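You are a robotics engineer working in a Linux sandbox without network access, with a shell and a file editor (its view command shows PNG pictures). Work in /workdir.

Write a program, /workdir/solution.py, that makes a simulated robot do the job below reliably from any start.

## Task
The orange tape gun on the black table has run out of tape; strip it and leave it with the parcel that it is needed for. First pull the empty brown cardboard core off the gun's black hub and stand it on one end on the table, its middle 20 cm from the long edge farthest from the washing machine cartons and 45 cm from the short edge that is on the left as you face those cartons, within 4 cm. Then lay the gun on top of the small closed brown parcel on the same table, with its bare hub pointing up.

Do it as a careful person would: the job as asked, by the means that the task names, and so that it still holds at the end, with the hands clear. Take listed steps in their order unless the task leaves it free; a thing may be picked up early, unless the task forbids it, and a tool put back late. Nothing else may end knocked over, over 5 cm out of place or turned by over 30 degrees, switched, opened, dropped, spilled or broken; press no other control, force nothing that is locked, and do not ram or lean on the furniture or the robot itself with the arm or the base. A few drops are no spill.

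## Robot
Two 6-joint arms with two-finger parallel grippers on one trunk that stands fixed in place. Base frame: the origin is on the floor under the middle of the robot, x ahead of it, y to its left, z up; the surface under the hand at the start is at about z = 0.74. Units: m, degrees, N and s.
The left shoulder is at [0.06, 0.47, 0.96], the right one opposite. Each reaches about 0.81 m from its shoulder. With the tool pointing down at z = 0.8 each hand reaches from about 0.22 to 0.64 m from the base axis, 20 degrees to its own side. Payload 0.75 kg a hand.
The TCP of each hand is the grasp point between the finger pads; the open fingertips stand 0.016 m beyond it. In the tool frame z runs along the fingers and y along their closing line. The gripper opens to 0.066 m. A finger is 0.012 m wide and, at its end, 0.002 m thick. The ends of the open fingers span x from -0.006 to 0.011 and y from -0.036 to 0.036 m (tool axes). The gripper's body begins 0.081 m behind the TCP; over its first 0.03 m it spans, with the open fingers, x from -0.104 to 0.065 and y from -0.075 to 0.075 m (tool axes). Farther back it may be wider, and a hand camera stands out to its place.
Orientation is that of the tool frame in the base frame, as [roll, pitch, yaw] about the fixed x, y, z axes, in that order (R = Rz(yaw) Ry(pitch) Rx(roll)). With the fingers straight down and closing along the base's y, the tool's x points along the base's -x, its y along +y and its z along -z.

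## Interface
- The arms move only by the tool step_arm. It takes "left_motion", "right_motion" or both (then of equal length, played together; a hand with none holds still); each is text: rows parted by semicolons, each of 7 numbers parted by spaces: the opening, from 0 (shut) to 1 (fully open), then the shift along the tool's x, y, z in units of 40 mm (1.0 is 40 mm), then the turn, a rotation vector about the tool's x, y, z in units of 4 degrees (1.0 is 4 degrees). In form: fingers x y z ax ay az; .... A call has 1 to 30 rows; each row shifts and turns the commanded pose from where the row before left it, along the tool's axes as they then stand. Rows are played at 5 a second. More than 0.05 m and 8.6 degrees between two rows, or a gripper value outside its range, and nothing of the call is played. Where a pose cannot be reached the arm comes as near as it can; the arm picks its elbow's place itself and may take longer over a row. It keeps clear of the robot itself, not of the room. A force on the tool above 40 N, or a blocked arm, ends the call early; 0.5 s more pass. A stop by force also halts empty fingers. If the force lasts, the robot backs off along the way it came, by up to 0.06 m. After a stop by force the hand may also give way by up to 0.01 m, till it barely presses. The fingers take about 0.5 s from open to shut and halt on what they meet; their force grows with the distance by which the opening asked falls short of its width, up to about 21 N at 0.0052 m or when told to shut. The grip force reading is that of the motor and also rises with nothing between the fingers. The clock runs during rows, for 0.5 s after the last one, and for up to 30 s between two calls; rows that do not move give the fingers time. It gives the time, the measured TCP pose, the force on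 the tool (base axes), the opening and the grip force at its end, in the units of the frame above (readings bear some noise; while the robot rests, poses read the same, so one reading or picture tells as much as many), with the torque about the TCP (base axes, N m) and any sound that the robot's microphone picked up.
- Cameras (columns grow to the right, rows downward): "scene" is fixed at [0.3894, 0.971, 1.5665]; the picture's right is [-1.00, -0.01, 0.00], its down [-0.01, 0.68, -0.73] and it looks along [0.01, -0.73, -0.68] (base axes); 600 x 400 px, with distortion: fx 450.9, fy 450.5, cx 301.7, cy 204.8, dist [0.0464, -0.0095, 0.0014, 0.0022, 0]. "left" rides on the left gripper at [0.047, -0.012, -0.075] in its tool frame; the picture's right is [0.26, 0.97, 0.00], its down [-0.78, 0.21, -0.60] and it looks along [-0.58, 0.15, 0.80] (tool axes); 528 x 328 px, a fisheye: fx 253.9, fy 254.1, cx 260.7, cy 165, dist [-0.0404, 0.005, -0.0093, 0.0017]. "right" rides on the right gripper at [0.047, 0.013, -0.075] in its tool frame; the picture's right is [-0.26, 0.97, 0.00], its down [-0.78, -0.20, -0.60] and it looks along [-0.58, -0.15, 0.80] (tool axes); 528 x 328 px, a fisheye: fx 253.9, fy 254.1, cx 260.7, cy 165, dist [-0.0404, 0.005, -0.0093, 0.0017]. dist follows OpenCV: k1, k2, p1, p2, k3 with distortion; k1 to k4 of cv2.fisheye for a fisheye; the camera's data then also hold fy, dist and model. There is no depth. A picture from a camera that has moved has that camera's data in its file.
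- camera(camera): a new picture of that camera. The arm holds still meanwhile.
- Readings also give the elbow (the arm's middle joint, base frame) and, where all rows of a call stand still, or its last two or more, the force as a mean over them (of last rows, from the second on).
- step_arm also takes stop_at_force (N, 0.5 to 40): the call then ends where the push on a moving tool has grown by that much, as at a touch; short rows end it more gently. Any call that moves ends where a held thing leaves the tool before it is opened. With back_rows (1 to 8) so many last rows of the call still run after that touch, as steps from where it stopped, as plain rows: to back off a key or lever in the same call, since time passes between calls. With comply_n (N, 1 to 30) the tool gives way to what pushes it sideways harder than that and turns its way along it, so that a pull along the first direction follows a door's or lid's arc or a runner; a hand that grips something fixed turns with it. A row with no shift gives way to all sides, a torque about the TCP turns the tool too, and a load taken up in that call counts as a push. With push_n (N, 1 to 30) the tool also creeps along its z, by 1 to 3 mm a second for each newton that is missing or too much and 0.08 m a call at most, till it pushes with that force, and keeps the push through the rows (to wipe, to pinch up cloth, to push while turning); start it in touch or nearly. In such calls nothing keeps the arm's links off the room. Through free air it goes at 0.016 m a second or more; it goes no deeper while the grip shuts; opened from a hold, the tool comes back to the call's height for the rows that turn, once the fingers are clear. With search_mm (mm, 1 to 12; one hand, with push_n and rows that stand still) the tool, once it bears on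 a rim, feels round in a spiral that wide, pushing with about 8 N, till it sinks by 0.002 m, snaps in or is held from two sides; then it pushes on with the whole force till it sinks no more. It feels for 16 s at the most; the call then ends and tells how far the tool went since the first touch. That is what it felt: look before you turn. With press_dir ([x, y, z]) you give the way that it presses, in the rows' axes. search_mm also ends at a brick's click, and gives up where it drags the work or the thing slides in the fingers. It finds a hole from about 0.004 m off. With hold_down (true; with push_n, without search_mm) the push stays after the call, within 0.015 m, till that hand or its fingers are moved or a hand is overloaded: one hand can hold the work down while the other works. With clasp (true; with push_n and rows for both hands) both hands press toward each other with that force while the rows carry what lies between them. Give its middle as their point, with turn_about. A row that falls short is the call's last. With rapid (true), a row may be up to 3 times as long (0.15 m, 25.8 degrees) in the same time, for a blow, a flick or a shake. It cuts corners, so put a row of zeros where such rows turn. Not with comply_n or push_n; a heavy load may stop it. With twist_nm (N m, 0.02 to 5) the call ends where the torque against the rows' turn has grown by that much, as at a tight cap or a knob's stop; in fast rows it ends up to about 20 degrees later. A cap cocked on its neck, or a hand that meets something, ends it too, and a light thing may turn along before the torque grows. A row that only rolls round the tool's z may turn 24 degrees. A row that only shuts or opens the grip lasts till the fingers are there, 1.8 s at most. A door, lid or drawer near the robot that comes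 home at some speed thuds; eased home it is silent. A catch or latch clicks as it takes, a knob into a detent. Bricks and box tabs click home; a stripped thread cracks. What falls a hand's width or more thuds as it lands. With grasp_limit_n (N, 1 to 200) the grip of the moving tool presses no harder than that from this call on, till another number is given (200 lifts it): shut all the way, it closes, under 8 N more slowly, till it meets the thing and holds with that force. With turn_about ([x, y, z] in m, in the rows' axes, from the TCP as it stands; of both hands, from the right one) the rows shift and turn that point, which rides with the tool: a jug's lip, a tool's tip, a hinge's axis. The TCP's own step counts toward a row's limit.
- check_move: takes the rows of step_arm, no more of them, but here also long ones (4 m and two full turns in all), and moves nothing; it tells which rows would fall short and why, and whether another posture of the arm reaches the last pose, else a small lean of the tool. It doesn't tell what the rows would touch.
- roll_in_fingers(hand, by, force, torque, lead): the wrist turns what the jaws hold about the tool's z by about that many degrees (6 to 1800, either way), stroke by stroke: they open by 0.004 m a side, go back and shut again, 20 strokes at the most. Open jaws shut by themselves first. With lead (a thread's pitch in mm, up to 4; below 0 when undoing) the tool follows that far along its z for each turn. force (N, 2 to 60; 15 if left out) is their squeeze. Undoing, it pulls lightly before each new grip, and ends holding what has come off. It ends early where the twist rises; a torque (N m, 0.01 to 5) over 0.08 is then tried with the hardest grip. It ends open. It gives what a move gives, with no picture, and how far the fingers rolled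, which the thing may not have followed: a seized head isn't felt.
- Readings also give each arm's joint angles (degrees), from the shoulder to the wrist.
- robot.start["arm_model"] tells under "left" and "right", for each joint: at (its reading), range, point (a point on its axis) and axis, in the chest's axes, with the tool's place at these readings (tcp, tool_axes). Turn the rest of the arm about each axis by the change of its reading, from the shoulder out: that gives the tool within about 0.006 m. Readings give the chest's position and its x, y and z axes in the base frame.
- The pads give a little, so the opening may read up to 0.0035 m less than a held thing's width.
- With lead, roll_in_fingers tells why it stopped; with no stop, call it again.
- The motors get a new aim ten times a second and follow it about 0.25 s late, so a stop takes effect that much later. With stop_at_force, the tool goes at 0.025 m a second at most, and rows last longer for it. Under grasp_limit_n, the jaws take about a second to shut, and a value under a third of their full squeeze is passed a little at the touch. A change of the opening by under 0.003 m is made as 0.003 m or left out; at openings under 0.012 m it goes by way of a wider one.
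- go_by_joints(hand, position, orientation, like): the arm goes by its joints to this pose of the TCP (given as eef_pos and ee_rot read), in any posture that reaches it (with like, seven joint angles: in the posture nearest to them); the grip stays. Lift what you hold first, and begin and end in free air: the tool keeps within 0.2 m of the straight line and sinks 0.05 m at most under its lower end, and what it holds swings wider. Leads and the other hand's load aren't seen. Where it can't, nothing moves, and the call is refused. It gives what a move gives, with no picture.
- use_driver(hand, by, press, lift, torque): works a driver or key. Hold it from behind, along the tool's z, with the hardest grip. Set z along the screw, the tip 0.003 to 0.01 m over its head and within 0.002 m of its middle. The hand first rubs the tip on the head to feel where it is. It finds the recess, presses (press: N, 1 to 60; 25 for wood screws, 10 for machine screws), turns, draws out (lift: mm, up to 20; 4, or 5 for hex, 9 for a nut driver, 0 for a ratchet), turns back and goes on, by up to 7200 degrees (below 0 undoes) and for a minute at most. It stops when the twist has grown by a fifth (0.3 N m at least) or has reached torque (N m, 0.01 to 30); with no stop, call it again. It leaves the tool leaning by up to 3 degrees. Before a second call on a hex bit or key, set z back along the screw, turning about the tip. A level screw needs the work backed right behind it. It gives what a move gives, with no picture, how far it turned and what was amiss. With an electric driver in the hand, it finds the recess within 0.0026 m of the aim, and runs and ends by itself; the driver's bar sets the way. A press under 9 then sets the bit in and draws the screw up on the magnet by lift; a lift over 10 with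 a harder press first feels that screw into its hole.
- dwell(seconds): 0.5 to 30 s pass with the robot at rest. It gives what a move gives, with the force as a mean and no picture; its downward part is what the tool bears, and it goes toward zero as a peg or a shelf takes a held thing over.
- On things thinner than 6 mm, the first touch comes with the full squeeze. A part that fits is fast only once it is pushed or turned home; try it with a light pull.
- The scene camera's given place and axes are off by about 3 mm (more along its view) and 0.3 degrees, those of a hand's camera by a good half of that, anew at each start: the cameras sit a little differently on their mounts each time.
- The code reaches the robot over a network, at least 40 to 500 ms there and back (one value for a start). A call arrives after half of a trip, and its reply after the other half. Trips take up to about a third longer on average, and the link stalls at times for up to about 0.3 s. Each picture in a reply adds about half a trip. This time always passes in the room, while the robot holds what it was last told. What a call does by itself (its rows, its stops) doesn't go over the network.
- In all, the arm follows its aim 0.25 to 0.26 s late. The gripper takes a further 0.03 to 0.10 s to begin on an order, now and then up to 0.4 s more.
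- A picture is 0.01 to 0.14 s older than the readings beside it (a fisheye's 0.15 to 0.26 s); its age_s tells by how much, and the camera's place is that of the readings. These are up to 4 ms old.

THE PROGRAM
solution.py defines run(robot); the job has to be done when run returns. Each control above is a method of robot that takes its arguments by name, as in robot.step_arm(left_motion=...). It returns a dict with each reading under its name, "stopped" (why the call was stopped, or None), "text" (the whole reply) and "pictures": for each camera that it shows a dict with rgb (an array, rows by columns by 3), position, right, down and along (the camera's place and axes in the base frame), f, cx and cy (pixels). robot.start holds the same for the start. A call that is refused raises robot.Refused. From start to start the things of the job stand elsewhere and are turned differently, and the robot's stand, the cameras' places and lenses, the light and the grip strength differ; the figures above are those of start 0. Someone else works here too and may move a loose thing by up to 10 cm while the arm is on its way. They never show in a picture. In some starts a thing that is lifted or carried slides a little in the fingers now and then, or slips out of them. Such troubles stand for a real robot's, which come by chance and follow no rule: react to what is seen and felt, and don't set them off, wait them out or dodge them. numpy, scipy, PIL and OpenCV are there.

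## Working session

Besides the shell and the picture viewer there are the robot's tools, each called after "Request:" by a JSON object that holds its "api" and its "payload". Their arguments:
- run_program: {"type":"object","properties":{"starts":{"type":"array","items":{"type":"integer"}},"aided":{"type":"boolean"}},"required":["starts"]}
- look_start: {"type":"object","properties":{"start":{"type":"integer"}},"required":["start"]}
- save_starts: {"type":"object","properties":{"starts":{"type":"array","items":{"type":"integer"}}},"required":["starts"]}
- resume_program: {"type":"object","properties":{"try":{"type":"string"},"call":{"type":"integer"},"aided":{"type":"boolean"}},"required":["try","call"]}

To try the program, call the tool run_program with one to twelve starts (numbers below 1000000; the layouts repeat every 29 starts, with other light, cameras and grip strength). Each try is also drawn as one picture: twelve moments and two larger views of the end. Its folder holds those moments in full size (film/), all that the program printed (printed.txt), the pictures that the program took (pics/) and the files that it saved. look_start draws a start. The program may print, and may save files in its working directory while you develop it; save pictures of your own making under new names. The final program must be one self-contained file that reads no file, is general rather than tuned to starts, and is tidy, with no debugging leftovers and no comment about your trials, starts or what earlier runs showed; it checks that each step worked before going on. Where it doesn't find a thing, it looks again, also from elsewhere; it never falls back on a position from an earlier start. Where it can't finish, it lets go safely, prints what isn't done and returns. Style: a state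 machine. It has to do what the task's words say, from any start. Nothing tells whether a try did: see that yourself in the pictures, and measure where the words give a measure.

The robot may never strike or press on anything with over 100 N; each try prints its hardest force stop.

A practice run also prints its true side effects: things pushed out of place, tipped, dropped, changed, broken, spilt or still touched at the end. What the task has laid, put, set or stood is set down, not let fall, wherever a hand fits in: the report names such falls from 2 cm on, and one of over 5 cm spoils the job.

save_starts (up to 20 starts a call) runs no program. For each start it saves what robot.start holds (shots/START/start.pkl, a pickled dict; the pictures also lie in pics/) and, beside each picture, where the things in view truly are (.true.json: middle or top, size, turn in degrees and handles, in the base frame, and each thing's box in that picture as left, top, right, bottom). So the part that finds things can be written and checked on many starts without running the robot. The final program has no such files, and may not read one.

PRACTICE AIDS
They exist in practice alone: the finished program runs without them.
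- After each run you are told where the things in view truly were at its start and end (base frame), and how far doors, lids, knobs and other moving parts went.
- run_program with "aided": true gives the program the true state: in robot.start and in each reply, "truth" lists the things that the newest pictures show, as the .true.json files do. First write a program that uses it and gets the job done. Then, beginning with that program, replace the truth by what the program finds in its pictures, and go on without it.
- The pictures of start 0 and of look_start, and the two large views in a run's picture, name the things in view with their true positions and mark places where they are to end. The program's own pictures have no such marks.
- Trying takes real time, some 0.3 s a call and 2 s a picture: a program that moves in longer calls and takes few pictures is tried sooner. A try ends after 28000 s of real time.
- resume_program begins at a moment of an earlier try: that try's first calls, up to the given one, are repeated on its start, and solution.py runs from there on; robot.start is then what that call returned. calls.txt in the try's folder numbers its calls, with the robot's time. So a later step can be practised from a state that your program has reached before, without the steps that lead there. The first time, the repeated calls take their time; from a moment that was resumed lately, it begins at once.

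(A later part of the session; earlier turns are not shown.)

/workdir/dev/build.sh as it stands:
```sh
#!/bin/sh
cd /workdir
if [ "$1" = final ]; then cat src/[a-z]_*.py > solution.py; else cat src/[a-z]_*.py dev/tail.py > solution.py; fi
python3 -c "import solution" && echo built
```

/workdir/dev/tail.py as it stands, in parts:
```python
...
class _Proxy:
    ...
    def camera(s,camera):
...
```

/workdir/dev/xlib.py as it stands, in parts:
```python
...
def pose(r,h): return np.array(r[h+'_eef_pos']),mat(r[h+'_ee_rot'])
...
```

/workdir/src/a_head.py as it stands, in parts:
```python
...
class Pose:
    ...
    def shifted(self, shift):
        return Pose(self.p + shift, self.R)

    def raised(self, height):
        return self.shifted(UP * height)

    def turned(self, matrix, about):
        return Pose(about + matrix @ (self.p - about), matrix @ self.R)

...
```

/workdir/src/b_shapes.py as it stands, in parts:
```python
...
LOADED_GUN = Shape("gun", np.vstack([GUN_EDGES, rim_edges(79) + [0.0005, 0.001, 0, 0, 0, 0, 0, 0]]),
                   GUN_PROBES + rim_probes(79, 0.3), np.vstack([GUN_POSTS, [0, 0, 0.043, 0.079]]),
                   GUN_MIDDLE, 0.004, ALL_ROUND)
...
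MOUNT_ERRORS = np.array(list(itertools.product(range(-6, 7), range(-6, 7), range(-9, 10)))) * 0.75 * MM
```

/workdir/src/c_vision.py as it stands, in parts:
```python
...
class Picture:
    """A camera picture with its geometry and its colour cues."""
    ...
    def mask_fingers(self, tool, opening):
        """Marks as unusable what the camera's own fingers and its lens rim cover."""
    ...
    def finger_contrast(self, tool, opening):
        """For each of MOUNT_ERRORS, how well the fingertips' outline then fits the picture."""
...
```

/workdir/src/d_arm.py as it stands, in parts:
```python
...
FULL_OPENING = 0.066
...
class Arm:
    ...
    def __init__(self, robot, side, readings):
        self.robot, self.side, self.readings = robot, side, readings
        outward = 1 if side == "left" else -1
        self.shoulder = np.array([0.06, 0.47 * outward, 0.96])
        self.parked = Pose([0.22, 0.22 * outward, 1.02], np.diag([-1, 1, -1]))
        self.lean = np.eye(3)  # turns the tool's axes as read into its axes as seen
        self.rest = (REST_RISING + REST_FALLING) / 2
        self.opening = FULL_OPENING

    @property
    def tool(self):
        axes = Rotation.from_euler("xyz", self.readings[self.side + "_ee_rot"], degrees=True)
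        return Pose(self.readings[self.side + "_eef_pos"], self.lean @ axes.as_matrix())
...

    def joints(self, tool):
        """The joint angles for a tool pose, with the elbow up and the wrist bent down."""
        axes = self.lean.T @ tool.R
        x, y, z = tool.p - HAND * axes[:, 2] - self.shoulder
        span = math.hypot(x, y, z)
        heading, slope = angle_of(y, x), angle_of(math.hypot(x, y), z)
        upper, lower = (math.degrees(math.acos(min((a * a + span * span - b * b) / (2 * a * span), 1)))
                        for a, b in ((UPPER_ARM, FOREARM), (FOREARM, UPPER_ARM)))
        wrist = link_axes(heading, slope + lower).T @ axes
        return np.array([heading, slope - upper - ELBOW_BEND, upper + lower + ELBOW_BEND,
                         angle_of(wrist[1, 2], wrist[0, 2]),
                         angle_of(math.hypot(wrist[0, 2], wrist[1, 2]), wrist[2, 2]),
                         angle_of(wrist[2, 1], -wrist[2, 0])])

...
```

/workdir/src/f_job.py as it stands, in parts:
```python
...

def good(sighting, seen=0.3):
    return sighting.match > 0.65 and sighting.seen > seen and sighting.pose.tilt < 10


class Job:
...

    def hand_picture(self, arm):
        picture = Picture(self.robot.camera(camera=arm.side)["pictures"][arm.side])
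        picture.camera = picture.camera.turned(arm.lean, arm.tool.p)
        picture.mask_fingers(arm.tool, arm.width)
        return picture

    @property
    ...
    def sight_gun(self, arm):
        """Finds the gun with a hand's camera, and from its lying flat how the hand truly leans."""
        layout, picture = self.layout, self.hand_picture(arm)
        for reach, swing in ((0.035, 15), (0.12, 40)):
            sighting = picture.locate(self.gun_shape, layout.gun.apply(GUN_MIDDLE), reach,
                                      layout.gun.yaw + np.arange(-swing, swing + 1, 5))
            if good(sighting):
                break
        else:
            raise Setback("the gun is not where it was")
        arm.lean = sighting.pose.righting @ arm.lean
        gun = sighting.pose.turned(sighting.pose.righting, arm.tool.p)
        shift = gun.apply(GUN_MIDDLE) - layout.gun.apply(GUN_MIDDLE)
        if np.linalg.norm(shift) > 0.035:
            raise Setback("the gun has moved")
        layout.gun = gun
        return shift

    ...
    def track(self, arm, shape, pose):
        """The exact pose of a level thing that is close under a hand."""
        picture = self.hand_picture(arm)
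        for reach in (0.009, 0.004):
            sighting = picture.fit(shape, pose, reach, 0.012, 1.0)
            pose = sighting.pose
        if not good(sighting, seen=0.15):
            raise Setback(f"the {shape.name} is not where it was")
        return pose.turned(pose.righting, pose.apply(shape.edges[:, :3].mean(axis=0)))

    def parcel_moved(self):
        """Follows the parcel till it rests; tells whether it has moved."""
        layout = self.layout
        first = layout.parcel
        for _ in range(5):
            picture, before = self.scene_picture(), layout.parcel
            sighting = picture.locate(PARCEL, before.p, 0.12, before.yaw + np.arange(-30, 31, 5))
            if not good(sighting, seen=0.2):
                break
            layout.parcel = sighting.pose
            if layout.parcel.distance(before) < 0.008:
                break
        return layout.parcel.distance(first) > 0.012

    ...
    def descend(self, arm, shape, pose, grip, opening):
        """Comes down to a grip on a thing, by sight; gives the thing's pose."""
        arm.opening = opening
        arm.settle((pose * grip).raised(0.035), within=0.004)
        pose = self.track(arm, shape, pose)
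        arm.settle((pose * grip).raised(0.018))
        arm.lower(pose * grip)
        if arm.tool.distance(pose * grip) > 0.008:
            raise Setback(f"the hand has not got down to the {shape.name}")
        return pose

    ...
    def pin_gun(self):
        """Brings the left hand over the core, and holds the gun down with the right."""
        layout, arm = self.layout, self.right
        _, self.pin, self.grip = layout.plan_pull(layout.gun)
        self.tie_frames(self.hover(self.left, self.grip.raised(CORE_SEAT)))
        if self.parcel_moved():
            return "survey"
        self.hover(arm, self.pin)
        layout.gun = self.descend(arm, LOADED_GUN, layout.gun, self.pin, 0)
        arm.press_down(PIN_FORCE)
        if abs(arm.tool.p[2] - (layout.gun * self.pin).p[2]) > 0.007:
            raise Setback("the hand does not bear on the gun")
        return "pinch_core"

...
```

View /workdir/start0/pics/000_scene.png

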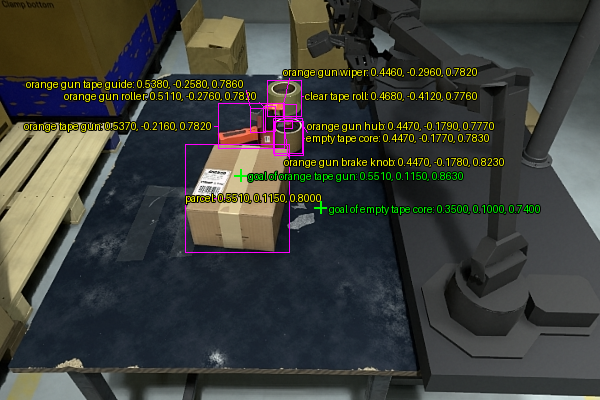

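```bash
cd /workdir; python3 - <<'E'
import re
p='src/f_job.py';s=open(p).read()
s=s.replace('''def good(sighting, seen=0.3):
    return sighting.match > 0.65 and sighting.seen > seen and sighting.pose.tilt < 10''','''def good(sighting):
    return sighting.match > 0.55 and sighting.seen > 0.15 and sighting.pose.tilt < 10''')
s=s.replace("good(sighting, seen=0.15)","good(sighting)").replace("good(sighting, seen=0.2)","good(sighting)")
s=s.replace('''    def hand_picture(self, arm):
        picture = Picture(self.robot.camera(camera=arm.side)["pictures"][arm.side])
        picture.camera = picture.camera.turned(arm.lean, arm.tool.p)
        picture.mask_fingers(arm.tool, arm.width)
        return picture
''','')
s=s.replace("self.hand_picture(arm)","arm.picture()")
s=s.replace('''        layout.gun = self.descend(arm, LOADED_GUN, layout.gun, self.pin, 0)
''','''        layout.gun = self.descend(arm, LOADED_GUN, layout.gun, self.pin.raised(0.004), 0)
''').replace("p[2]) > 0.007:","p[2]) > 0.012:").replace("grip) > 0.008:","grip) > 0.010:")
open(p,'w').write(s)
p='src/d_arm.py';s=open(p).read()
s=s.replace('''        self.opening = FULL_OPENING

''','''        self.opening = FULL_OPENING
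        self.mount_votes = -np.sum((MOUNT_ERRORS / 0.007) ** 2, axis=1) * 0.08
        self.picture(robot.start)

''',1)
s=s.replace('''    def joints(self, tool):''','''    def picture(self, reply=None):
        """A picture of the hand's camera, whose place is set right by where it shows the fingers."""
        picture = Picture((reply or self.robot.camera(camera=self.side))["pictures"][self.side])
        tool = self.tool
        picture.camera = picture.camera.turned(self.lean, tool.p)
        if self.width > 0.9 * FULL_OPENING:
            self.mount_votes += picture.finger_contrast(tool, self.width)
        picture.camera = picture.camera.shifted(-tool.R @ MOUNT_ERRORS[self.mount_votes.argmax()])
        picture.mask_fingers(tool, self.width)
        return picture

    def joints(self, tool):''',1)
open(p,'w').write(s)
E
dev/build.sh; cat dev/layouts.py | head -30; cat runs/012_start3/calls.txt | head -20
```

```text
built
import sys;sys.path.insert(0,'/workdir/dev')
from common import *
def layouts():
    out=[]
    for s in range(29):
        T={}
        for k in (s,s+29):
            T.update(load(k)[1])
        hub=np.array(T['orange tape gun']['centre'][:2])-[.09,-.038]
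        t=hub+[.108,.128];p=T['parcel']
        out.append(dict(s=s,table=t,goal=t+[-.205,.15],hub=hub,parcel=np.array(p['centre'][:2]),pyaw=p['yaw'],roll=hub+[.021,-.234]))
    return out
if __name__=='__main__':
    for l in layouts():
        print(l['s'],'table',l['table'].round(3),'goal',l['goal'].round(2),'parcel',l['parcel'],l['pyaw'],'rel',(l['parcel']-l['table']).round(3),'dL %.3f'%np.hypot(*(l['parcel']-[.06,.47])),'wall dR %.3f'%np.hypot(*(l['hub']+[.086,-.025]-[.06,-.47])),'goal dL %.3f'%np.hypot(*(l['goal']-[.06,.47])))
1 2.1 s step_arm
2 3.8 s step_arm
3 4.1 s camera
4 14.8 s step_arm
5 15.1 s camera
6 15.9 s camera
7 17.9 s step_arm
8 18.2 s camera
9 19.5 s step_arm
10 21.0 s step_arm
11 22.4 s step_arm
12 23.5 s step_arm
13 24.7 s step_arm
14 24.9 s camera
15 27.9 s step_arm
16 28.2 s camera
17 30.1 s step_arm
18 31.3 s step_arm
19 32.5 s step_arm
20 33.7 s step_arm
```

Request:
{"api": "run_program", "payload": {"starts": [5,6,7,9,10,11,12,13,14,15,16,17], "aided": true}}

```text
start 5: the program ran to its end; ended at 147 s after 96 calls; force stops 0; side effects: none; picture: runs/013_start5/film.png
truly, at the start (base frame, m): empty tape core middle [0.447, -0.077, 0.783], turned 60.0 degrees; packing table top [0.555, 0.05, 0.74], turned -90.0 degrees; orange tape gun middle [0.537, -0.116, 0.782], turned -90.0 degrees; parcel middle [0.726, 0.201, 0.8], turned -16.0 degrees; orange gun brake knob middle [0.447, -0.078, 0.823], turned to 0.0 degrees (shut 0.0, open 180.0); orange gun hub middle [0.447, -0.079, 0.777], turned to -0.0 degrees (shut 0.0, open 360.0); orange gun wiper middle [0.446, -0.196, 0.782], turned to 0.0 degrees (shut -20.0, open 50.0); orange gun roller middle [0.511, -0.176, 0.782], turned to -0.0 degrees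 (shut 0.0, open 360.0); orange gun tape guide middle [0.538, -0.158, 0.786], turned to -0.2 degrees (shut 0.0, open 38.0); clear tape roll middle [0.468, -0.312, 0.776], turned -165.0 degrees; third clear tape length middle [0.447, -0.366, 0.776], turned to 0.0 degrees (shut 0.0, open 140.0)
truly, at the end (base frame, m): empty tape core middle [0.35, 0.202, 0.776], turned 81.0 degrees; packing table top [0.555, 0.05, 0.74], turned -90.0 degrees; orange tape gun middle [0.729, 0.239, 0.903], turned -10.0 degrees; parcel middle [0.726, 0.201, 0.8], turned -16.0 degrees; clear tape roll middle [0.468, -0.312, 0.776], turned -165.0 degrees; third clear tape length middle [0.447, -0.366, 0.776], turned to 0.0 degrees (shut 0.0, open 140.0); fourth clear tape length middle [0.468, -0.37, 0.776], turned to 0.0 degrees (shut 0.0, open 140.0); orange gun hub spring middle [0.648, 0.183, 0.917], slid to -0.0 (shut 0.0, open 0.004)
truly, parts that move: orange gun brake knob turns from 0 (shut) to 180 (open) degrees: 0 at the start, 0 to 0 on the way, 0 at the end; orange gun hub turns from 0 (shut) to 360 (open) degrees: -0 at the start, -0.1 to 0.5 on the way, 0.5 at the end; orange gun wiper turns from -20 (shut) to 50 (open) degrees: 0 at the start, 0 to 0 on the way, 0 at the end; orange gun roller turns from 0 (shut) to 360 (open) degrees: -0 at the start, -0.1 to -0 on the way, -0.1 at the end; orange gun tape guide turns from 0 (shut) to 38 (open) degrees: -0.2 at the start, -0.2 to -0.2 on the way, -0.2 at the end; third clear tape length turns from 0 (shut) to 140 (open) degrees: 0 at the start, 0 to 0 on the way, 0 at the end; fourth clear tape length turns from 0 (shut) to 140 (open) degrees: 0 at the start, 0 to 0 on the way, 0 at the end; orange gun hub spring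 slides from 0 (shut) to 4 (open) mm: 1.6 at the start, -0 to 1.7 on the way, -0 at the end
survey: the gun is not found
survey: the gun is not found
survey: the gun is not found
recover

start 6: the program ran to its end; ended at 186 s after 117 calls; force stops 3, the hardest at 40 N; side effects: tape gun is still touched; tape gun hub is still touched; tape gun does not stay where it was left; picture: runs/013_start6/film.png
truly, at the start (base frame, m): empty tape core middle [0.397, -0.227, 0.783], turned 60.0 degrees; packing table top [0.505, -0.1, 0.74], turned -90.0 degrees; orange tape gun middle [0.487, -0.266, 0.782], turned -90.0 degrees; parcel middle [0.602, 0.019, 0.8], turned -12.0 degrees; orange gun brake knob middle [0.397, -0.228, 0.823], turned to 0.0 degrees (shut 0.0, open 180.0); orange gun hub middle [0.397, -0.229, 0.777], turned to -0.0 degrees (shut 0.0, open 360.0); orange gun wiper middle [0.396, -0.346, 0.782], turned to 0.0 degrees (shut -20.0, open 50.0); orange gun roller middle [0.461, -0.326, 0.782], turned to -0.0 degrees (shut 0.0, open 360.0); orange gun tape guide middle [0.488, -0.308, 0.786], turned to -0.2 degrees (shut 0.0, open 38.0); clear tape roll middle [0.418, -0.462, 0.776], turned -165.0 degrees
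truly, at the end (base frame, m): empty tape core middle [0.3, 0.053, 0.776], turned 77.0 degrees; packing table top [0.505, -0.1, 0.74], turned -90.0 degrees; orange tape gun middle [0.299, -0.132, 0.806], turned -95.0 degrees; parcel middle [0.602, 0.019, 0.8], turned -12.0 degrees; orange gun tape guide middle [0.297, -0.173, 0.81], turned to -0.2 degrees (shut 0.0, open 38.0); orange gun brake knob middle [0.214, -0.085, 0.848], turned to 0.0 degrees (shut 0.0, open 180.0); orange gun roller middle [0.268, -0.189, 0.808], turned to 0.0 degrees (shut 0.0, open 360.0); orange gun hub middle [0.213, -0.086, 0.803], turned to 31.0 degrees (shut 0.0, open 360.0); orange gun hub spring middle [0.215, -0.05, 0.803], slid to -0.0 (shut 0.0, open 0.004); orange gun wiper middle [0.201, -0.203, 0.809], turned to 0.2 degrees (shut -20.0, open 50.0); clear tape roll middle [0.418, -0.462, 0.776], turned -165.0 degrees
truly, parts that move: orange gun brake knob turns from 0 (shut) to 180 (open) degrees: 0 at the start, 0 to 0 on the way, 0 at the end; orange gun hub turns from 0 (shut) to 360 (open) degrees: -0 at the start, -3.3 to 31 on the way, 31 at the end; orange gun wiper turns from -20 (shut) to 50 (open) degrees: 0 at the start, -1.6 to 0.2 on the way, 0.2 at the end; orange gun roller turns from 0 (shut) to 360 (open) degrees: -0 at the start, -0 to 0.1 on the way, 0 at the end; orange gun tape guide turns from 0 (shut) to 38 (open) degrees: -0.2 at the start, -0.2 to -0.2 on the way, -0.2 at the end; orange gun hub spring slides from 0 (shut) to 4 (open) mm: 1.6 at the start, -0 to 1.7 on the way, -0 at the end
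lay_gun: stopped in row 4 (left hand): the force on the tool passed its limit at 40 N (the readings are from after the stop); the commanded pose is now the measured one
lay_gun: stopped in row 3 (left hand): the force on the tool passed its limit at 40 N (the readings are from after the stop); the commanded pose is now the measured one
lay_gun: stopped in row 5 (left hand): the force on the tool passed its limit at 40 N (the readings are from after the stop); the commanded pose is now the measured one
recover

start 7: the program ran to its end; ended at 154 s after 109 calls; force stops 1, the hardest at 40 N; side effects: none; picture: runs/013_start7/film.png
truly, at the start (base frame, m): empty tape core middle [0.447, -0.177, 0.783], turned 60.0 degrees; orange tape gun middle [0.537, -0.216, 0.782], turned -90.0 degrees; parcel middle [0.665, 0.056, 0.8], turned -48.0 degrees; orange gun brake knob middle [0.447, -0.178, 0.823], turned to 0.0 degrees (shut 0.0, open 180.0); orange gun hub middle [0.447, -0.179, 0.777], turned to -0.0 degrees (shut 0.0, open 360.0); orange gun wiper middle [0.446, -0.296, 0.782], turned to 0.0 degrees (shut -20.0, open 50.0); orange gun roller middle [0.511, -0.276, 0.782], turned to -0.0 degrees (shut 0.0, open 360.0); orange gun tape guide middle [0.538, -0.258, 0.786], turned to -0.2 degrees (shut 0.0, open 38.0); clear tape roll middle [0.468, -0.412, 0.776], turned -165.0 degrees
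truly, at the end (base frame, m): empty tape core middle [0.349, 0.093, 0.776], turned 46.0 degrees; orange tape gun middle [0.668, 0.084, 0.902], turned -22.0 degrees; parcel middle [0.665, 0.056, 0.8], turned -48.0 degrees; clear tape roll middle [0.468, -0.412, 0.776], turned -165.0 degrees; orange gun hub spring middle [0.576, 0.041, 0.898], slid to -0.0 (shut 0.0, open 0.004); orange gun brake knob middle [0.6, 0.014, 0.942], turned to 0.0 degrees (shut 0.0, open 180.0)
truly, parts that move: orange gun brake knob turns from 0 (shut) to 180 (open) degrees: 0 at the start, 0 to 0 on the way, 0 at the end; orange gun hub turns from 0 (shut) to 360 (open) degrees: -0 at the start, -1.8 to 2.8 on the way, 2.8 at the end; orange gun wiper turns from -20 (shut) to 50 (open) degrees: 0 at the start, -0.1 to 0 on the way, 0 at the end; orange gun roller turns from 0 (shut) to 360 (open) degrees: -0 at the start, -0.1 to -0 on the way, -0.1 at the end; orange gun tape guide turns from 0 (shut) to 38 (open) degrees: -0.2 at the start, -0.2 to -0.2 on the way, -0.2 at the end; orange gun hub spring slides from 0 (shut) to 4 (open) mm: 1.5 at the start, -0 to 1.5 on the way, -0 at the end; first clear tape length turns from 0 (shut) to 140 (open) degrees: -0 at the start, -0 to -0 on the way, -0 at the end
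lay_gun: stopped in row 3 (left hand): the force on the tool passed its limit at 40 N (the readings are from after the stop); the commanded pose is now the measured one
done

start 9: the program ran to its end; ended at 140 s after 92 calls; force stops 0; side effects: none; picture: runs/013_start9/film.png
truly, at the start (base frame, m): empty tape core middle [0.447, -0.127, 0.783], turned 60.0 degrees; packing table top [0.555, 0.0, 0.74], turned -90.0 degrees; orange tape gun middle [0.537, -0.166, 0.782], turned -90.0 degrees; parcel middle [0.576, 0.221, 0.8], turned 110.0 degrees; orange gun brake knob middle [0.447, -0.128, 0.823], turned to 0.0 degrees (shut 0.0, open 180.0); orange gun hub middle [0.447, -0.129, 0.777], turned to -0.0 degrees (shut 0.0, open 360.0); orange gun wiper middle [0.446, -0.246, 0.782], turned to 0.0 degrees (shut -20.0, open 50.0); orange gun roller middle [0.511, -0.226, 0.782], turned to -0.0 degrees (shut 0.0, open 360.0); orange gun tape guide middle [0.538, -0.208, 0.786], turned to -0.2 degrees (shut 0.0, open 38.0); clear tape roll middle [0.468, -0.362, 0.776], turned -165.0 degrees
truly, at the end (base frame, m): empty tape core middle [0.357, 0.144, 0.776], turned 39.0 degrees; packing table top [0.555, 0.0, 0.74], turned -90.0 degrees; orange tape gun middle [0.605, 0.224, 0.903], turned -58.0 degrees; parcel middle [0.576, 0.221, 0.8], turned 110.0 degrees; orange gun brake knob middle [0.519, 0.219, 0.964], turned to 0.0 degrees (shut 0.0, open 180.0); orange gun hub middle [0.51, 0.211, 0.92], turned to -0.8 degrees (shut 0.0, open 360.0); orange gun hub spring middle [0.509, 0.246, 0.914], slid to -0.0 (shut 0.0, open 0.004); clear tape roll middle [0.468, -0.362, 0.776], turned -165.0 degrees; orange gun wiper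 middle [0.572, 0.111, 0.93], turned to -0.0 degrees (shut -20.0, open 50.0); orange gun roller middle [0.615, 0.16, 0.912], turned to -0.1 degrees (shut 0.0, open 360.0); orange gun tape guide middle [0.629, 0.19, 0.908], turned to -0.2 degrees (shut 0.0, open 38.0)
truly, parts that move: orange gun brake knob turns from 0 (shut) to 180 (open) degrees: 0 at the start, 0 to 0 on the way, 0 at the end; orange gun hub turns from 0 (shut) to 360 (open) degrees: -0 at the start, -6.7 to -0 on the way, -0.8 at the end; orange gun wiper turns from -20 (shut) to 50 (open) degrees: 0 at the start, -0.1 to 0 on the way, -0 at the end; orange gun roller turns from 0 (shut) to 360 (open) degrees: -0 at the start, -0.1 to -0 on the way, -0.1 at the end; orange gun tape guide turns from 0 (shut) to 38 (open) degrees: -0.2 at the start, -0.2 to -0.2 on the way, -0.2 at the end; orange gun hub spring slides from 0 (shut) to 4 (open) mm: 1.6 at the start, -0 to 3.6 on the way, -0 at the end; first clear tape length turns from 0 (shut) to 140 (open) degrees: -0 at the start, -0 to -0 on the way, -0 at the end; second clear tape length turns from 0 (shut) to 140 (open) degrees: -0 at the start, -0 to -0 on the way, -0 at the end
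survey: the gun is not found
survey: the gun is not found
survey: the gun is not found
recover

start 10: the program ran to its end; ended at 194 s after 99 calls; force stops 0; side effects: none; picture: runs/013_start10/film.png
truly, at the start (base frame, m): empty tape core middle [0.447, -0.077, 0.783], turned 60.0 degrees; packing table top [0.555, 0.05, 0.74], turned -90.0 degrees; orange tape gun middle [0.537, -0.116, 0.782], turned -90.0 degrees; parcel middle [0.713, 0.143, 0.8], turned 107.0 degrees; orange gun brake knob middle [0.447, -0.078, 0.823], turned to 0.0 degrees (shut 0.0, open 180.0); orange gun hub middle [0.447, -0.079, 0.777], turned to -0.0 degrees (shut 0.0, open 360.0); orange gun wiper middle [0.446, -0.196, 0.782], turned to 0.0 degrees (shut -20.0, open 50.0); orange gun roller middle [0.511, -0.176, 0.782], turned to -0.0 degrees (shut 0.0, open 360.0); orange gun tape guide middle [0.538, -0.158, 0.786], turned to -0.2 degrees (shut 0.0, open 38.0); clear tape roll middle [0.468, -0.312, 0.776], turned -165.0 degrees; clear tape end middle [0.523, -0.295, 0.776], turned to 0.0 degrees (shut 0.0, open 140.0)
truly, at the end (base frame, m): empty tape core middle [0.349, 0.199, 0.776], turned 62.0 degrees; packing table top [0.555, 0.05, 0.74], turned -90.0 degrees; orange tape gun middle [0.676, 0.175, 0.903], turned -16.0 degrees; parcel middle [0.716, 0.142, 0.8], turned 107.0 degrees; orange gun hub spring middle [0.589, 0.127, 0.917], slid to -0.0 (shut 0.0, open 0.004); orange gun hub middle [0.614, 0.102, 0.923], turned to 2.1 degrees (shut 0.0, open 360.0); orange gun brake knob middle [0.616, 0.116, 0.966], turned to 0.0 degrees (shut 0.0, open 180.0); orange gun tape guide middle [0.716, 0.166, 0.908], turned to -0.2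 degrees (shut 0.0, open 38.0); orange gun roller middle [0.726, 0.135, 0.913], turned to -0.1 degrees (shut 0.0, open 360.0); orange gun wiper middle [0.727, 0.07, 0.934], turned to 0.0 degrees (shut -20.0, open 50.0); clear tape roll middle [0.468, -0.312, 0.776], turned -165.0 degrees; clear tape end middle [0.523, -0.295, 0.776], turned to 0.0 degrees (shut 0.0, open 140.0); eighth clear tape length middle [0.525, -0.316, 0.776], turned to 0.0 degrees (shut 0.0, open 140.0)
truly, parts that move: orange gun brake knob turns from 0 (shut) to 180 (open) degrees: 0 at the start, 0 to 0 on the way, 0 at the end; orange gun hub turns from 0 (shut) to 360 (open) degrees: -0 at the start, -0.4 to 2.9 on the way, 2.1 at the end; orange gun wiper turns from -20 (shut) to 50 (open) degrees: 0 at the start, -0.1 to 0 on the way, 0 at the end; orange gun roller turns from 0 (shut) to 360 (open) degrees: -0 at the start, -0.1 to -0 on the way, -0.1 at the end; orange gun tape guide turns from 0 (shut) to 38 (open) degrees: -0.2 at the start, -0.2 to -0.2 on the way, -0.2 at the end; clear tape end turns from 0 (shut) to 140 (open) degrees: 0 at the start, 0 to 0 on the way, 0 at the end; eighth clear tape length turns from 0 (shut) to 140 (open) degrees: 0 at the start, 0 to 0 on the way, 0 at the end; orange gun hub spring slides from 0 (shut) to 4 (open) mm: 1.6 at the start, -0 to 2.4 on the way, -0 at the end
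lift_gun: the gun is not where it was
lift_gun: the gun is not where it was
lift_gun: the gun is not where it was
recover

start 11: the program ran to its end; ended at 155 s after 113 calls; force stops 3, the hardest at 40 N; side effects: tape gun is still touched; tape gun hub is still touched; tape gun does not stay where it was left; picture: runs/013_start11/film.png
truly, at the start (base frame, m): empty tape core middle [0.397, -0.277, 0.783], turned 60.0 degrees; packing table top [0.505, -0.15, 0.74], turned -90.0 degrees; orange tape gun middle [0.487, -0.316, 0.782], turned -90.0 degrees; parcel middle [0.541, 0.135, 0.8], turned 111.0 degrees; orange gun brake knob middle [0.397, -0.278, 0.823], turned to 0.0 degrees (shut 0.0, open 180.0); orange gun hub middle [0.397, -0.279, 0.777], turned to -0.0 degrees (shut 0.0, open 360.0); orange gun wiper middle [0.396, -0.396, 0.782], turned to 0.0 degrees (shut -20.0, open 50.0); orange gun roller middle [0.461, -0.376, 0.782], turned to -0.0 degrees (shut 0.0, open 360.0); orange gun tape guide middle [0.488, -0.358, 0.786], turned to -0.2 degrees (shut 0.0, open 38.0)
truly, at the end (base frame, m): empty tape core middle [0.34, 0.04, 0.776], turned 81.0 degrees; packing table top [0.505, -0.15, 0.74], turned -90.0 degrees; orange tape gun middle [0.311, -0.088, 0.793], turned -75.0 degrees; parcel middle [0.541, 0.135, 0.8], turned 111.0 degrees; orange gun tape guide middle [0.324, -0.128, 0.797], turned to -0.2 degrees (shut 0.0, open 38.0); orange gun brake knob middle [0.22, -0.073, 0.843], turned to 0.0 degrees (shut 0.0, open 180.0); orange gun roller middle [0.302, -0.153, 0.796], turned to 0.2 degrees (shut 0.0, open 360.0); orange gun hub spring middle [0.22, -0.04, 0.797], slid to -0.0 (shut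 0.0, open 0.004); orange gun hub middle [0.214, -0.075, 0.798], turned to 5.2 degrees (shut 0.0, open 360.0); orange gun wiper middle [0.245, -0.189, 0.805], turned to -0.0 degrees (shut -20.0, open 50.0); clear tape roll middle [0.418, -0.512, 0.776], turned -165.0 degrees
truly, parts that move: orange gun brake knob turns from 0 (shut) to 180 (open) degrees: 0 at the start, 0 to 0 on the way, 0 at the end; orange gun hub turns from 0 (shut) to 360 (open) degrees: -0 at the start, -4.1 to 6.2 on the way, 5.2 at the end; orange gun wiper turns from -20 (shut) to 50 (open) degrees: 0 at the start, -0.1 to 0 on the way, -0 at the end; orange gun roller turns from 0 (shut) to 360 (open) degrees: -0 at the start, -0.1 to 0.2 on the way, 0.2 at the end; orange gun tape guide turns from 0 (shut) to 38 (open) degrees: -0.2 at the start, -0.2 to -0.2 on the way, -0.2 at the end; orange gun hub spring slides from 0 (shut) to 4 (open) mm: 1.6 at the start, -0 to 2.1 on the way, -0 at the end
lay_gun: stopped in row 5 (left hand): the force on the tool passed its limit at 40 N (the readings are from after the stop); the commanded pose is now the measured one
lift_gun: stopped in row 2 (left hand): the force on the tool passed its limit at 40 N (the readings are from after the stop); the commanded pose is now the measured one
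lay_gun: stopped in row 3 (left hand): the force on the tool passed its limit at 40 N (the readings are from after the stop); the commanded pose is now the measured one
recover

start 12: the program crashed; ended at 89 s after 60 calls; force stops 0; side effects: spent core was dropped, not set down; picture: runs/013_start12/film.png
truly, at the start (base frame, m): empty tape core middle [0.447, -0.177, 0.783], turned 60.0 degrees; packing table top [0.555, -0.05, 0.74], turned -90.0 degrees; orange tape gun middle [0.537, -0.216, 0.782], turned -90.0 degrees; parcel middle [0.673, 0.12, 0.8], turned -56.0 degrees; orange gun brake knob middle [0.447, -0.178, 0.823], turned to 0.0 degrees (shut 0.0, open 180.0); orange gun hub middle [0.447, -0.179, 0.777], turned to -0.0 degrees (shut 0.0, open 360.0); orange gun wiper middle [0.446, -0.296, 0.782], turned to 0.0 degrees (shut -20.0, open 50.0); orange gun roller middle [0.511, -0.276, 0.782], turned to -0.0 degrees (shut 0.0, open 360.0); orange gun tape guide middle [0.538, -0.258, 0.786], turned to -0.2 degrees (shut 0.0, open 38.0); clear tape roll middle [0.468, -0.412, 0.776], turned -165.0 degrees
truly, at the end (base frame, m): empty tape core middle [0.354, 0.092, 0.776], turned 44.0 degrees; packing table top [0.555, -0.05, 0.74], turned -90.0 degrees; orange tape gun middle [0.382, -0.092, 0.782], turned -104.0 degrees; parcel middle [0.673, 0.12, 0.8], turned -56.0 degrees; orange gun wiper middle [0.274, -0.147, 0.782], turned to -0.0 degrees (shut -20.0, open 50.0); orange gun roller middle [0.342, -0.144, 0.782], turned to -0.1 degrees (shut 0.0, open 360.0); orange gun brake knob middle [0.304, -0.033, 0.823], turned to 0.0 degrees (shut 0.0, open 180.0); orange gun tape guide middle [0.373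, -0.133, 0.786], turned to -0.2 degrees (shut 0.0, open 38.0); orange gun hub middle [0.304, -0.033, 0.777], turned to 0.0 degrees (shut 0.0, open 360.0); orange gun hub spring middle [0.329, -0.007, 0.778], slid to -0.0 (shut 0.0, open 0.004); clear tape roll middle [0.468, -0.412, 0.776], turned -165.0 degrees
truly, parts that move: orange gun brake knob turns from 0 (shut) to 180 (open) degrees: 0 at the start, 0 to 0 on the way, 0 at the end; orange gun hub turns from 0 (shut) to 360 (open) degrees: -0 at the start, -0.4 to 0.4 on the way, 0 at the end; orange gun wiper turns from -20 (shut) to 50 (open) degrees: 0 at the start, 0 to 0 on the way, -0 at the end; orange gun roller turns from 0 (shut) to 360 (open) degrees: -0 at the start, -0.1 to -0 on the way, -0.1 at the end; orange gun tape guide turns from 0 (shut) to 38 (open) degrees: -0.2 at the start, -0.2 to -0.2 on the way, -0.2 at the end; orange gun hub spring slides from 0 (shut) to 4 (open) mm: -0 at the start, -0 to -0 on the way, -0 at the end
stand_core: stopped in row 1 (left hand): the held thing left the tool; the commanded pose is now the measured one
Traceback (most recent call last):
  File "solution.py", line 1228, in run
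    try: _run(_Proxy(robot))
         ~~~~^^^^^^^^^^^^^^^
  File "solution.py", line 1151, in run
    state = getattr(job, state)()
  File "solution.py", line 1186, in g
    try: return f(self)
                ~^^^^^^
  File "solution.py", line 997, in survey
    core = picture.locate(CORE, layout.core.p, 0.03)
                                ^^^^^^^^^^^^^
AttributeError: 'NoneType' object has no attribute 'p'

start 13: the program ran to its end; ended at 196 s after 125 calls; force stops 2, the hardest at 40 N; side effects: none; picture: runs/013_start13/film.png
truly, at the start (base frame, m): empty tape core middle [0.547, -0.127, 0.783], turned 60.0 degrees; packing table top [0.655, 0.0, 0.74], turned -90.0 degrees; orange tape gun middle [0.637, -0.166, 0.782], turned -90.0 degrees; parcel middle [0.675, 0.108, 0.8], turned 177.0 degrees; orange gun brake knob middle [0.547, -0.128, 0.823], turned to 0.0 degrees (shut 0.0, open 180.0); orange gun hub middle [0.547, -0.129, 0.777], turned to -0.0 degrees (shut 0.0, open 360.0); orange gun wiper middle [0.546, -0.247, 0.782], turned to 0.0 degrees (shut -20.0, open 50.0); orange gun roller middle [0.611, -0.226, 0.782], turned to -0.0 degrees (shut 0.0, open 360.0); orange gun tape guide middle [0.638, -0.208, 0.786], turned to -0.2 degrees (shut 0.0, open 38.0); clear tape roll middle [0.568, -0.362, 0.776], turned -165.0 degrees
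truly, at the end (base frame, m): empty tape core middle [0.445, 0.147, 0.776], turned 55.0 degrees; packing table top [0.655, 0.0, 0.74], turned -90.0 degrees; orange tape gun middle [0.682, 0.137, 0.902], turned -15.0 degrees; parcel middle [0.675, 0.108, 0.8], turned 177.0 degrees; orange gun hub spring middle [0.592, 0.085, 0.922], slid to -0.0 (shut 0.0, open 0.004); orange gun brake knob middle [0.623, 0.081, 0.97], turned to 0.0 degrees (shut 0.0, open 180.0); orange gun hub middle [0.621, 0.065, 0.927], turned to 10.7 degrees (shut 0.0, open 360.0)
truly, parts that move: orange gun brake knob turns from 0 (shut) to 180 (open) degrees: 0 at the start, 0 to 0 on the way, 0 at the end; orange gun hub turns from 0 (shut) to 360 (open) degrees: -0 at the start, -1.4 to 10.7 on the way, 10.7 at the end; orange gun wiper turns from -20 (shut) to 50 (open) degrees: 0 at the start, -0.1 to 0 on the way, 0 at the end; orange gun roller turns from 0 (shut) to 360 (open) degrees: -0 at the start, -0.1 to -0 on the way, -0.1 at the end; orange gun tape guide turns from 0 (shut) to 38 (open) degrees: -0.2 at the start, -0.2 to -0.2 on the way, -0.2 at the end; first clear tape length turns from 0 (shut) to 140 (open) degrees: -0 at the start, -0 to -0 on the way, -0 at the end; orange gun hub spring slides from 0 (shut) to 4 (open) mm: -0 at the start, -0 to -0 on the way, -0 at the end
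shift_gun: stopped in row 2 (right hand): the force on the tool passed its limit at 40 N (the readings are from after the stop); the commanded pose is now the measured one
survey: stopped in row 2 (right hand): the force on the tool passed its limit at 40 N (the readings are from after the stop); the commanded pose is now the measured one
survey: the gun is not found
recover

start 14: the program crashed; ended at 123 s after 66 calls; force stops 0; side effects: spent core was dropped, not set down; picture: runs/013_start14/film.png
truly, at the start (base frame, m): empty tape core middle [0.447, -0.077, 0.783], turned 60.0 degrees; packing table top [0.555, 0.05, 0.74], turned -90.0 degrees; orange tape gun middle [0.537, -0.116, 0.782], turned -90.0 degrees; parcel middle [0.699, 0.148, 0.8], turned -24.0 degrees; orange gun brake knob middle [0.447, -0.078, 0.823], turned to 0.0 degrees (shut 0.0, open 180.0); orange gun hub middle [0.447, -0.079, 0.777], turned to -0.0 degrees (shut 0.0, open 360.0); orange gun wiper middle [0.446, -0.196, 0.782], turned to 0.0 degrees (shut -20.0, open 50.0); orange gun roller middle [0.511, -0.176, 0.782], turned to -0.0 degrees (shut 0.0, open 360.0); orange gun tape guide middle [0.538, -0.158, 0.786], turned to -0.2 degrees (shut 0.0, open 38.0); clear tape roll middle [0.468, -0.312, 0.776], turned -165.0 degrees; sixth clear tape length middle [0.507, -0.354, 0.776], turned to 0.0 degrees (shut 0.0, open 140.0); fifth clear tape length middle [0.489, -0.365, 0.776], turned to -0.0 degrees (shut 0.0, open 140.0)
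truly, at the end (base frame, m): empty tape core middle [0.242, 0.174, 0.776], turned 58.0 degrees; packing table top [0.555, 0.05, 0.74], turned -90.0 degrees; orange tape gun middle [0.419, -0.031, 0.782], turned -91.0 degrees; parcel middle [0.699, 0.148, 0.8], turned -24.0 degrees; orange gun wiper middle [0.326, -0.11, 0.782], turned to -0.0 degrees (shut -20.0, open 50.0); orange gun brake knob middle [0.329, 0.008, 0.823], turned to 0.0 degrees (shut 0.0, open 180.0); orange gun roller middle [0.392, -0.091, 0.782], turned to -0.1 degrees (shut 0.0, open 360.0); orange gun hub spring middle [0.347, 0.039, 0.778], slid to -0.0 (shut 0.0, open 0.004); orange gun tape guide middle [0.419, -0.073, 0.786], turned to -0.2 degrees (shut 0.0, open 38.0); orange gun hub middle [0.329, 0.008, 0.777], turned to 0.7 degrees (shut 0.0, open 360.0); clear tape roll middle [0.468, -0.312, 0.776], turned -165.0 degrees; fifth clear tape length middle [0.489, -0.365, 0.776], turned to -0.0 degrees (shut 0.0, open 140.0); sixth clear tape length middle [0.507, -0.354, 0.776], turned to 0.0 degrees (shut 0.0, open 140.0)
truly, parts that move: orange gun brake knob turns from 0 (shut) to 180 (open) degrees: 0 at the start, 0 to 0 on the way, 0 at the end; orange gun hub turns from 0 (shut) to 360 (open) degrees: -0 at the start, -0 to 2.1 on the way, 0.7 at the end; orange gun wiper turns from -20 (shut) to 50 (open) degrees: 0 at the start, 0 to 0 on the way, -0 at the end; orange gun roller turns from 0 (shut) to 360 (open) degrees: -0 at the start, -0.1 to -0 on the way, -0.1 at the end; orange gun tape guide turns from 0 (shut) to 38 (open) degrees: -0.2 at the start, -0.2 to -0.2 on the way, -0.2 at the end; sixth clear tape length turns from 0 (shut) to 140 (open) degrees: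 0 at the start, 0 to 0 on the way, 0 at the end; fifth clear tape length turns from 0 (shut) to 140 (open) degrees: -0 at the start, -0 to -0 on the way, -0 at the end; orange gun hub spring slides from 0 (shut) to 4 (open) mm: 1.6 at the start, -0 to 1.7 on the way, -0 at the end
pin_gun: the gun is not where it was
stand_core: stopped in row 9 (left hand): the held thing left the tool; the commanded pose is now the measured one
Traceback (most recent call last):
  File "solution.py", line 1228, in run
    try: _run(_Proxy(robot))
         ~~~~^^^^^^^^^^^^^^^
  File "solution.py", line 1151, in run
    state = getattr(job, state)()
  File "solution.py", line 1186, in g
    try: return f(self)
                ~^^^^^^
  File "solution.py", line 997, in survey
    core = picture.locate(CORE, layout.core.p, 0.03)
                                ^^^^^^^^^^^^^
AttributeError: 'NoneType' object has no attribute 'p'

start 15: the program ran to its end; ended at 150 s after 86 calls; force stops 0; side effects: none; picture: runs/013_start15/film.png
truly, at the start (base frame, m): empty tape core middle [0.397, -0.127, 0.783], turned 60.0 degrees; packing table top [0.505, 0.0, 0.74], turned -90.0 degrees; orange tape gun middle [0.487, -0.166, 0.782], turned -90.0 degrees; parcel middle [0.611, 0.264, 0.8], turned 70.0 degrees; orange gun brake knob middle [0.397, -0.128, 0.823], turned to 0.0 degrees (shut 0.0, open 180.0); orange gun hub middle [0.397, -0.129, 0.777], turned to -0.0 degrees (shut 0.0, open 360.0); orange gun hub spring middle [0.414, -0.099, 0.778], slid to 0.0015 (shut 0.0, open 0.004); orange gun wiper middle [0.396, -0.246, 0.782], turned to 0.0 degrees (shut -20.0, open 50.0); orange gun roller middle [0.461, -0.226, 0.782], turned to -0.0 degrees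 (shut 0.0, open 360.0); orange gun tape guide middle [0.488, -0.208, 0.786], turned to -0.2 degrees (shut 0.0, open 38.0); clear tape roll middle [0.418, -0.362, 0.776], turned -165.0 degrees; clear tape end middle [0.473, -0.345, 0.776], turned to 0.0 degrees (shut 0.0, open 140.0)
truly, at the end (base frame, m): empty tape core middle [0.297, 0.148, 0.776], turned 59.0 degrees; packing table top [0.505, 0.0, 0.74], turned -90.0 degrees; orange tape gun middle [0.611, 0.285, 0.902], turned 6.0 degrees; parcel middle [0.611, 0.264, 0.8], turned 70.0 degrees; clear tape roll middle [0.418, -0.362, 0.776], turned -165.0 degrees; orange gun hub spring middle [0.55, 0.208, 0.898], slid to -0.0 (shut 0.0, open 0.004); orange gun brake knob middle [0.582, 0.192, 0.942], turned to 0.0 degrees (shut 0.0, open 180.0); clear tape end middle [0.473, -0.345, 0.776], turned to 0.0 degrees (shut 0.0, open 140.0); orange gun hub middle [0.583, 0.192, 0.897], turned to -1.7 degrees (shut 0.0, open 360.0)
truly, parts that move: orange gun brake knob turns from 0 (shut) to 180 (open) degrees: 0 at the start, 0 to 0 on the way, 0 at the end; orange gun hub turns from 0 (shut) to 360 (open) degrees: -0 at the start, -2.1 to -0 on the way, -1.7 at the end; orange gun hub spring slides from 0 (shut) to 4 (open) mm: 1.5 at the start, -0 to 1.7 on the way, -0 at the end; orange gun wiper turns from -20 (shut) to 50 (open) degrees: 0 at the start, 0 to 0 on the way, 0 at the end; orange gun roller turns from 0 (shut) to 360 (open) degrees: -0 at the start, -0.1 to -0 on the way, -0.1 at the end; orange gun tape guide turns from 0 (shut) to 38 (open) degrees: -0.2 at the start, -0.2 to -0.2 on the way, -0.2 at the end; clear tape end turns from 0 (shut) to 140 (open) degrees: 0 at the start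, 0 to 0 on the way, 0 at the end
done

start 16: the program ran to its end; ended at 193 s after 120 calls; force stops 0; side effects: none; picture: runs/013_start16/film.png
truly, at the start (base frame, m): empty tape core middle [0.447, -0.177, 0.783], turned 60.0 degrees; packing table top [0.555, -0.05, 0.74], turned -90.0 degrees; orange tape gun middle [0.537, -0.216, 0.782], turned -90.0 degrees; parcel middle [0.693, 0.235, 0.8], turned 12.0 degrees; orange gun brake knob middle [0.447, -0.178, 0.823], turned to 0.0 degrees (shut 0.0, open 180.0); orange gun hub middle [0.447, -0.179, 0.777], turned to -0.0 degrees (shut 0.0, open 360.0); orange gun hub spring middle [0.464, -0.148, 0.778], slid to 0.0015 (shut 0.0, open 0.004); orange gun wiper middle [0.446, -0.296, 0.782], turned to 0.0 degrees (shut -20.0, open 50.0); orange gun roller middle [0.511, -0.276, 0.782], turned to -0.0 degrees (shut 0.0, open 360.0); orange gun tape guide middle [0.538, -0.258, 0.786], turned to -0.2 degrees (shut 0.0, open 38.0); clear tape roll middle [0.468, -0.412, 0.776], turned -165.0 degrees
truly, at the end (base frame, m): empty tape core middle [0.356, 0.102, 0.776], turned 54.0 degrees; packing table top [0.555, -0.05, 0.74], turned -90.0 degrees; orange tape gun middle [0.689, 0.265, 0.902], turned -13.0 degrees; parcel middle [0.693, 0.235, 0.8], turned 12.0 degrees; clear tape roll middle [0.468, -0.412, 0.776], turned -165.0 degrees; orange gun hub spring middle [0.607, 0.211, 0.898], slid to -0.0 (shut 0.0, open 0.004); orange gun brake knob middle [0.632, 0.186, 0.942], turned to 0.0 degrees (shut 0.0, open 180.0); orange gun hub middle [0.633, 0.186, 0.897], turned to -1.5 degrees (shut 0.0, open 360.0)
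truly, parts that move: orange gun brake knob turns from 0 (shut) to 180 (open) degrees: 0 at the start, 0 to 0 on the way, 0 at the end; orange gun hub turns from 0 (shut) to 360 (open) degrees: -0 at the start, -1.5 to 2.5 on the way, -1.5 at the end; orange gun hub spring slides from 0 (shut) to 4 (open) mm: 1.5 at the start, -0 to 3.6 on the way, -0 at the end; orange gun wiper turns from -20 (shut) to 50 (open) degrees: 0 at the start, 0 to 0 on the way, -0 at the end; orange gun roller turns from 0 (shut) to 360 (open) degrees: -0 at the start, -0.1 to -0 on the way, -0.1 at the end; orange gun tape guide turns from 0 (shut) to 38 (open) degrees: -0.2 at the start, -0.2 to -0.2 on the way, -0.2 at the end; sixth clear tape length turns from 0 (shut) to 140 (open) degrees: 0 at the start, 0 to 0 on the way, 0 at the end
pin_gun: the gun is not where it was
pin_gun: the gun is not where it was
done

start 17: the program ran to its end; ended at 144 s after 87 calls; force stops 0; side effects: none; picture: runs/013_start17/film.png
truly, at the start (base frame, m): empty tape core middle [0.447, -0.077, 0.783], turned 60.0 degrees; packing table top [0.555, 0.05, 0.74], turned -90.0 degrees; orange tape gun middle [0.537, -0.116, 0.782], turned -90.0 degrees; parcel middle [0.658, 0.204, 0.8], turned -180.0 degrees; orange gun brake knob middle [0.447, -0.078, 0.823], turned to 0.0 degrees (shut 0.0, open 180.0); orange gun hub middle [0.447, -0.079, 0.777], turned to -0.0 degrees (shut 0.0, open 360.0); orange gun wiper middle [0.446, -0.196, 0.782], turned to 0.0 degrees (shut -20.0, open 50.0); orange gun roller middle [0.511, -0.176, 0.782], turned to -0.0 degrees (shut 0.0, open 360.0); orange gun tape guide middle [0.538, -0.158, 0.786], turned to -0.2 degrees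 (shut 0.0, open 38.0); clear tape roll middle [0.468, -0.312, 0.776], turned -165.0 degrees
truly, at the end (base frame, m): empty tape core middle [0.347, 0.198, 0.776], turned 57.0 degrees; packing table top [0.555, 0.05, 0.74], turned -90.0 degrees; orange tape gun middle [0.672, 0.223, 0.903], turned -13.0 degrees; parcel middle [0.658, 0.204, 0.8], turned -180.0 degrees; clear tape roll middle [0.468, -0.312, 0.776], turned -165.0 degrees; orange gun hub spring middle [0.589, 0.172, 0.917], slid to -0.0 (shut 0.0, open 0.004); orange gun brake knob middle [0.615, 0.162, 0.967], turned to 0.0 degrees (shut 0.0, open 180.0); orange gun hub middle [0.614, 0.147, 0.924], turned to -1.7 degrees (shut 0.0, open 360.0)
truly, parts that move: orange gun brake knob turns from 0 (shut) to 180 (open) degrees: 0 at the start, 0 to 0 on the way, 0 at the end; orange gun hub turns from 0 (shut) to 360 (open) degrees: -0 at the start, -4.3 to -0 on the way, -1.7 at the end; orange gun wiper turns from -20 (shut) to 50 (open) degrees: 0 at the start, 0 to 0 on the way, 0 at the end; orange gun roller turns from 0 (shut) to 360 (open) degrees: -0 at the start, -0.1 to -0 on the way, -0.1 at the end; orange gun tape guide turns from 0 (shut) to 38 (open) degrees: -0.2 at the start, -0.2 to -0.2 on the way, -0.2 at the end; orange gun hub spring slides from 0 (shut) to 4 (open) mm: 1.6 at the start, -0 to 3.5 on the way, -0 at the end
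survey: the gun is not found
survey: the gun is not found
survey: the gun is not found
recover
```

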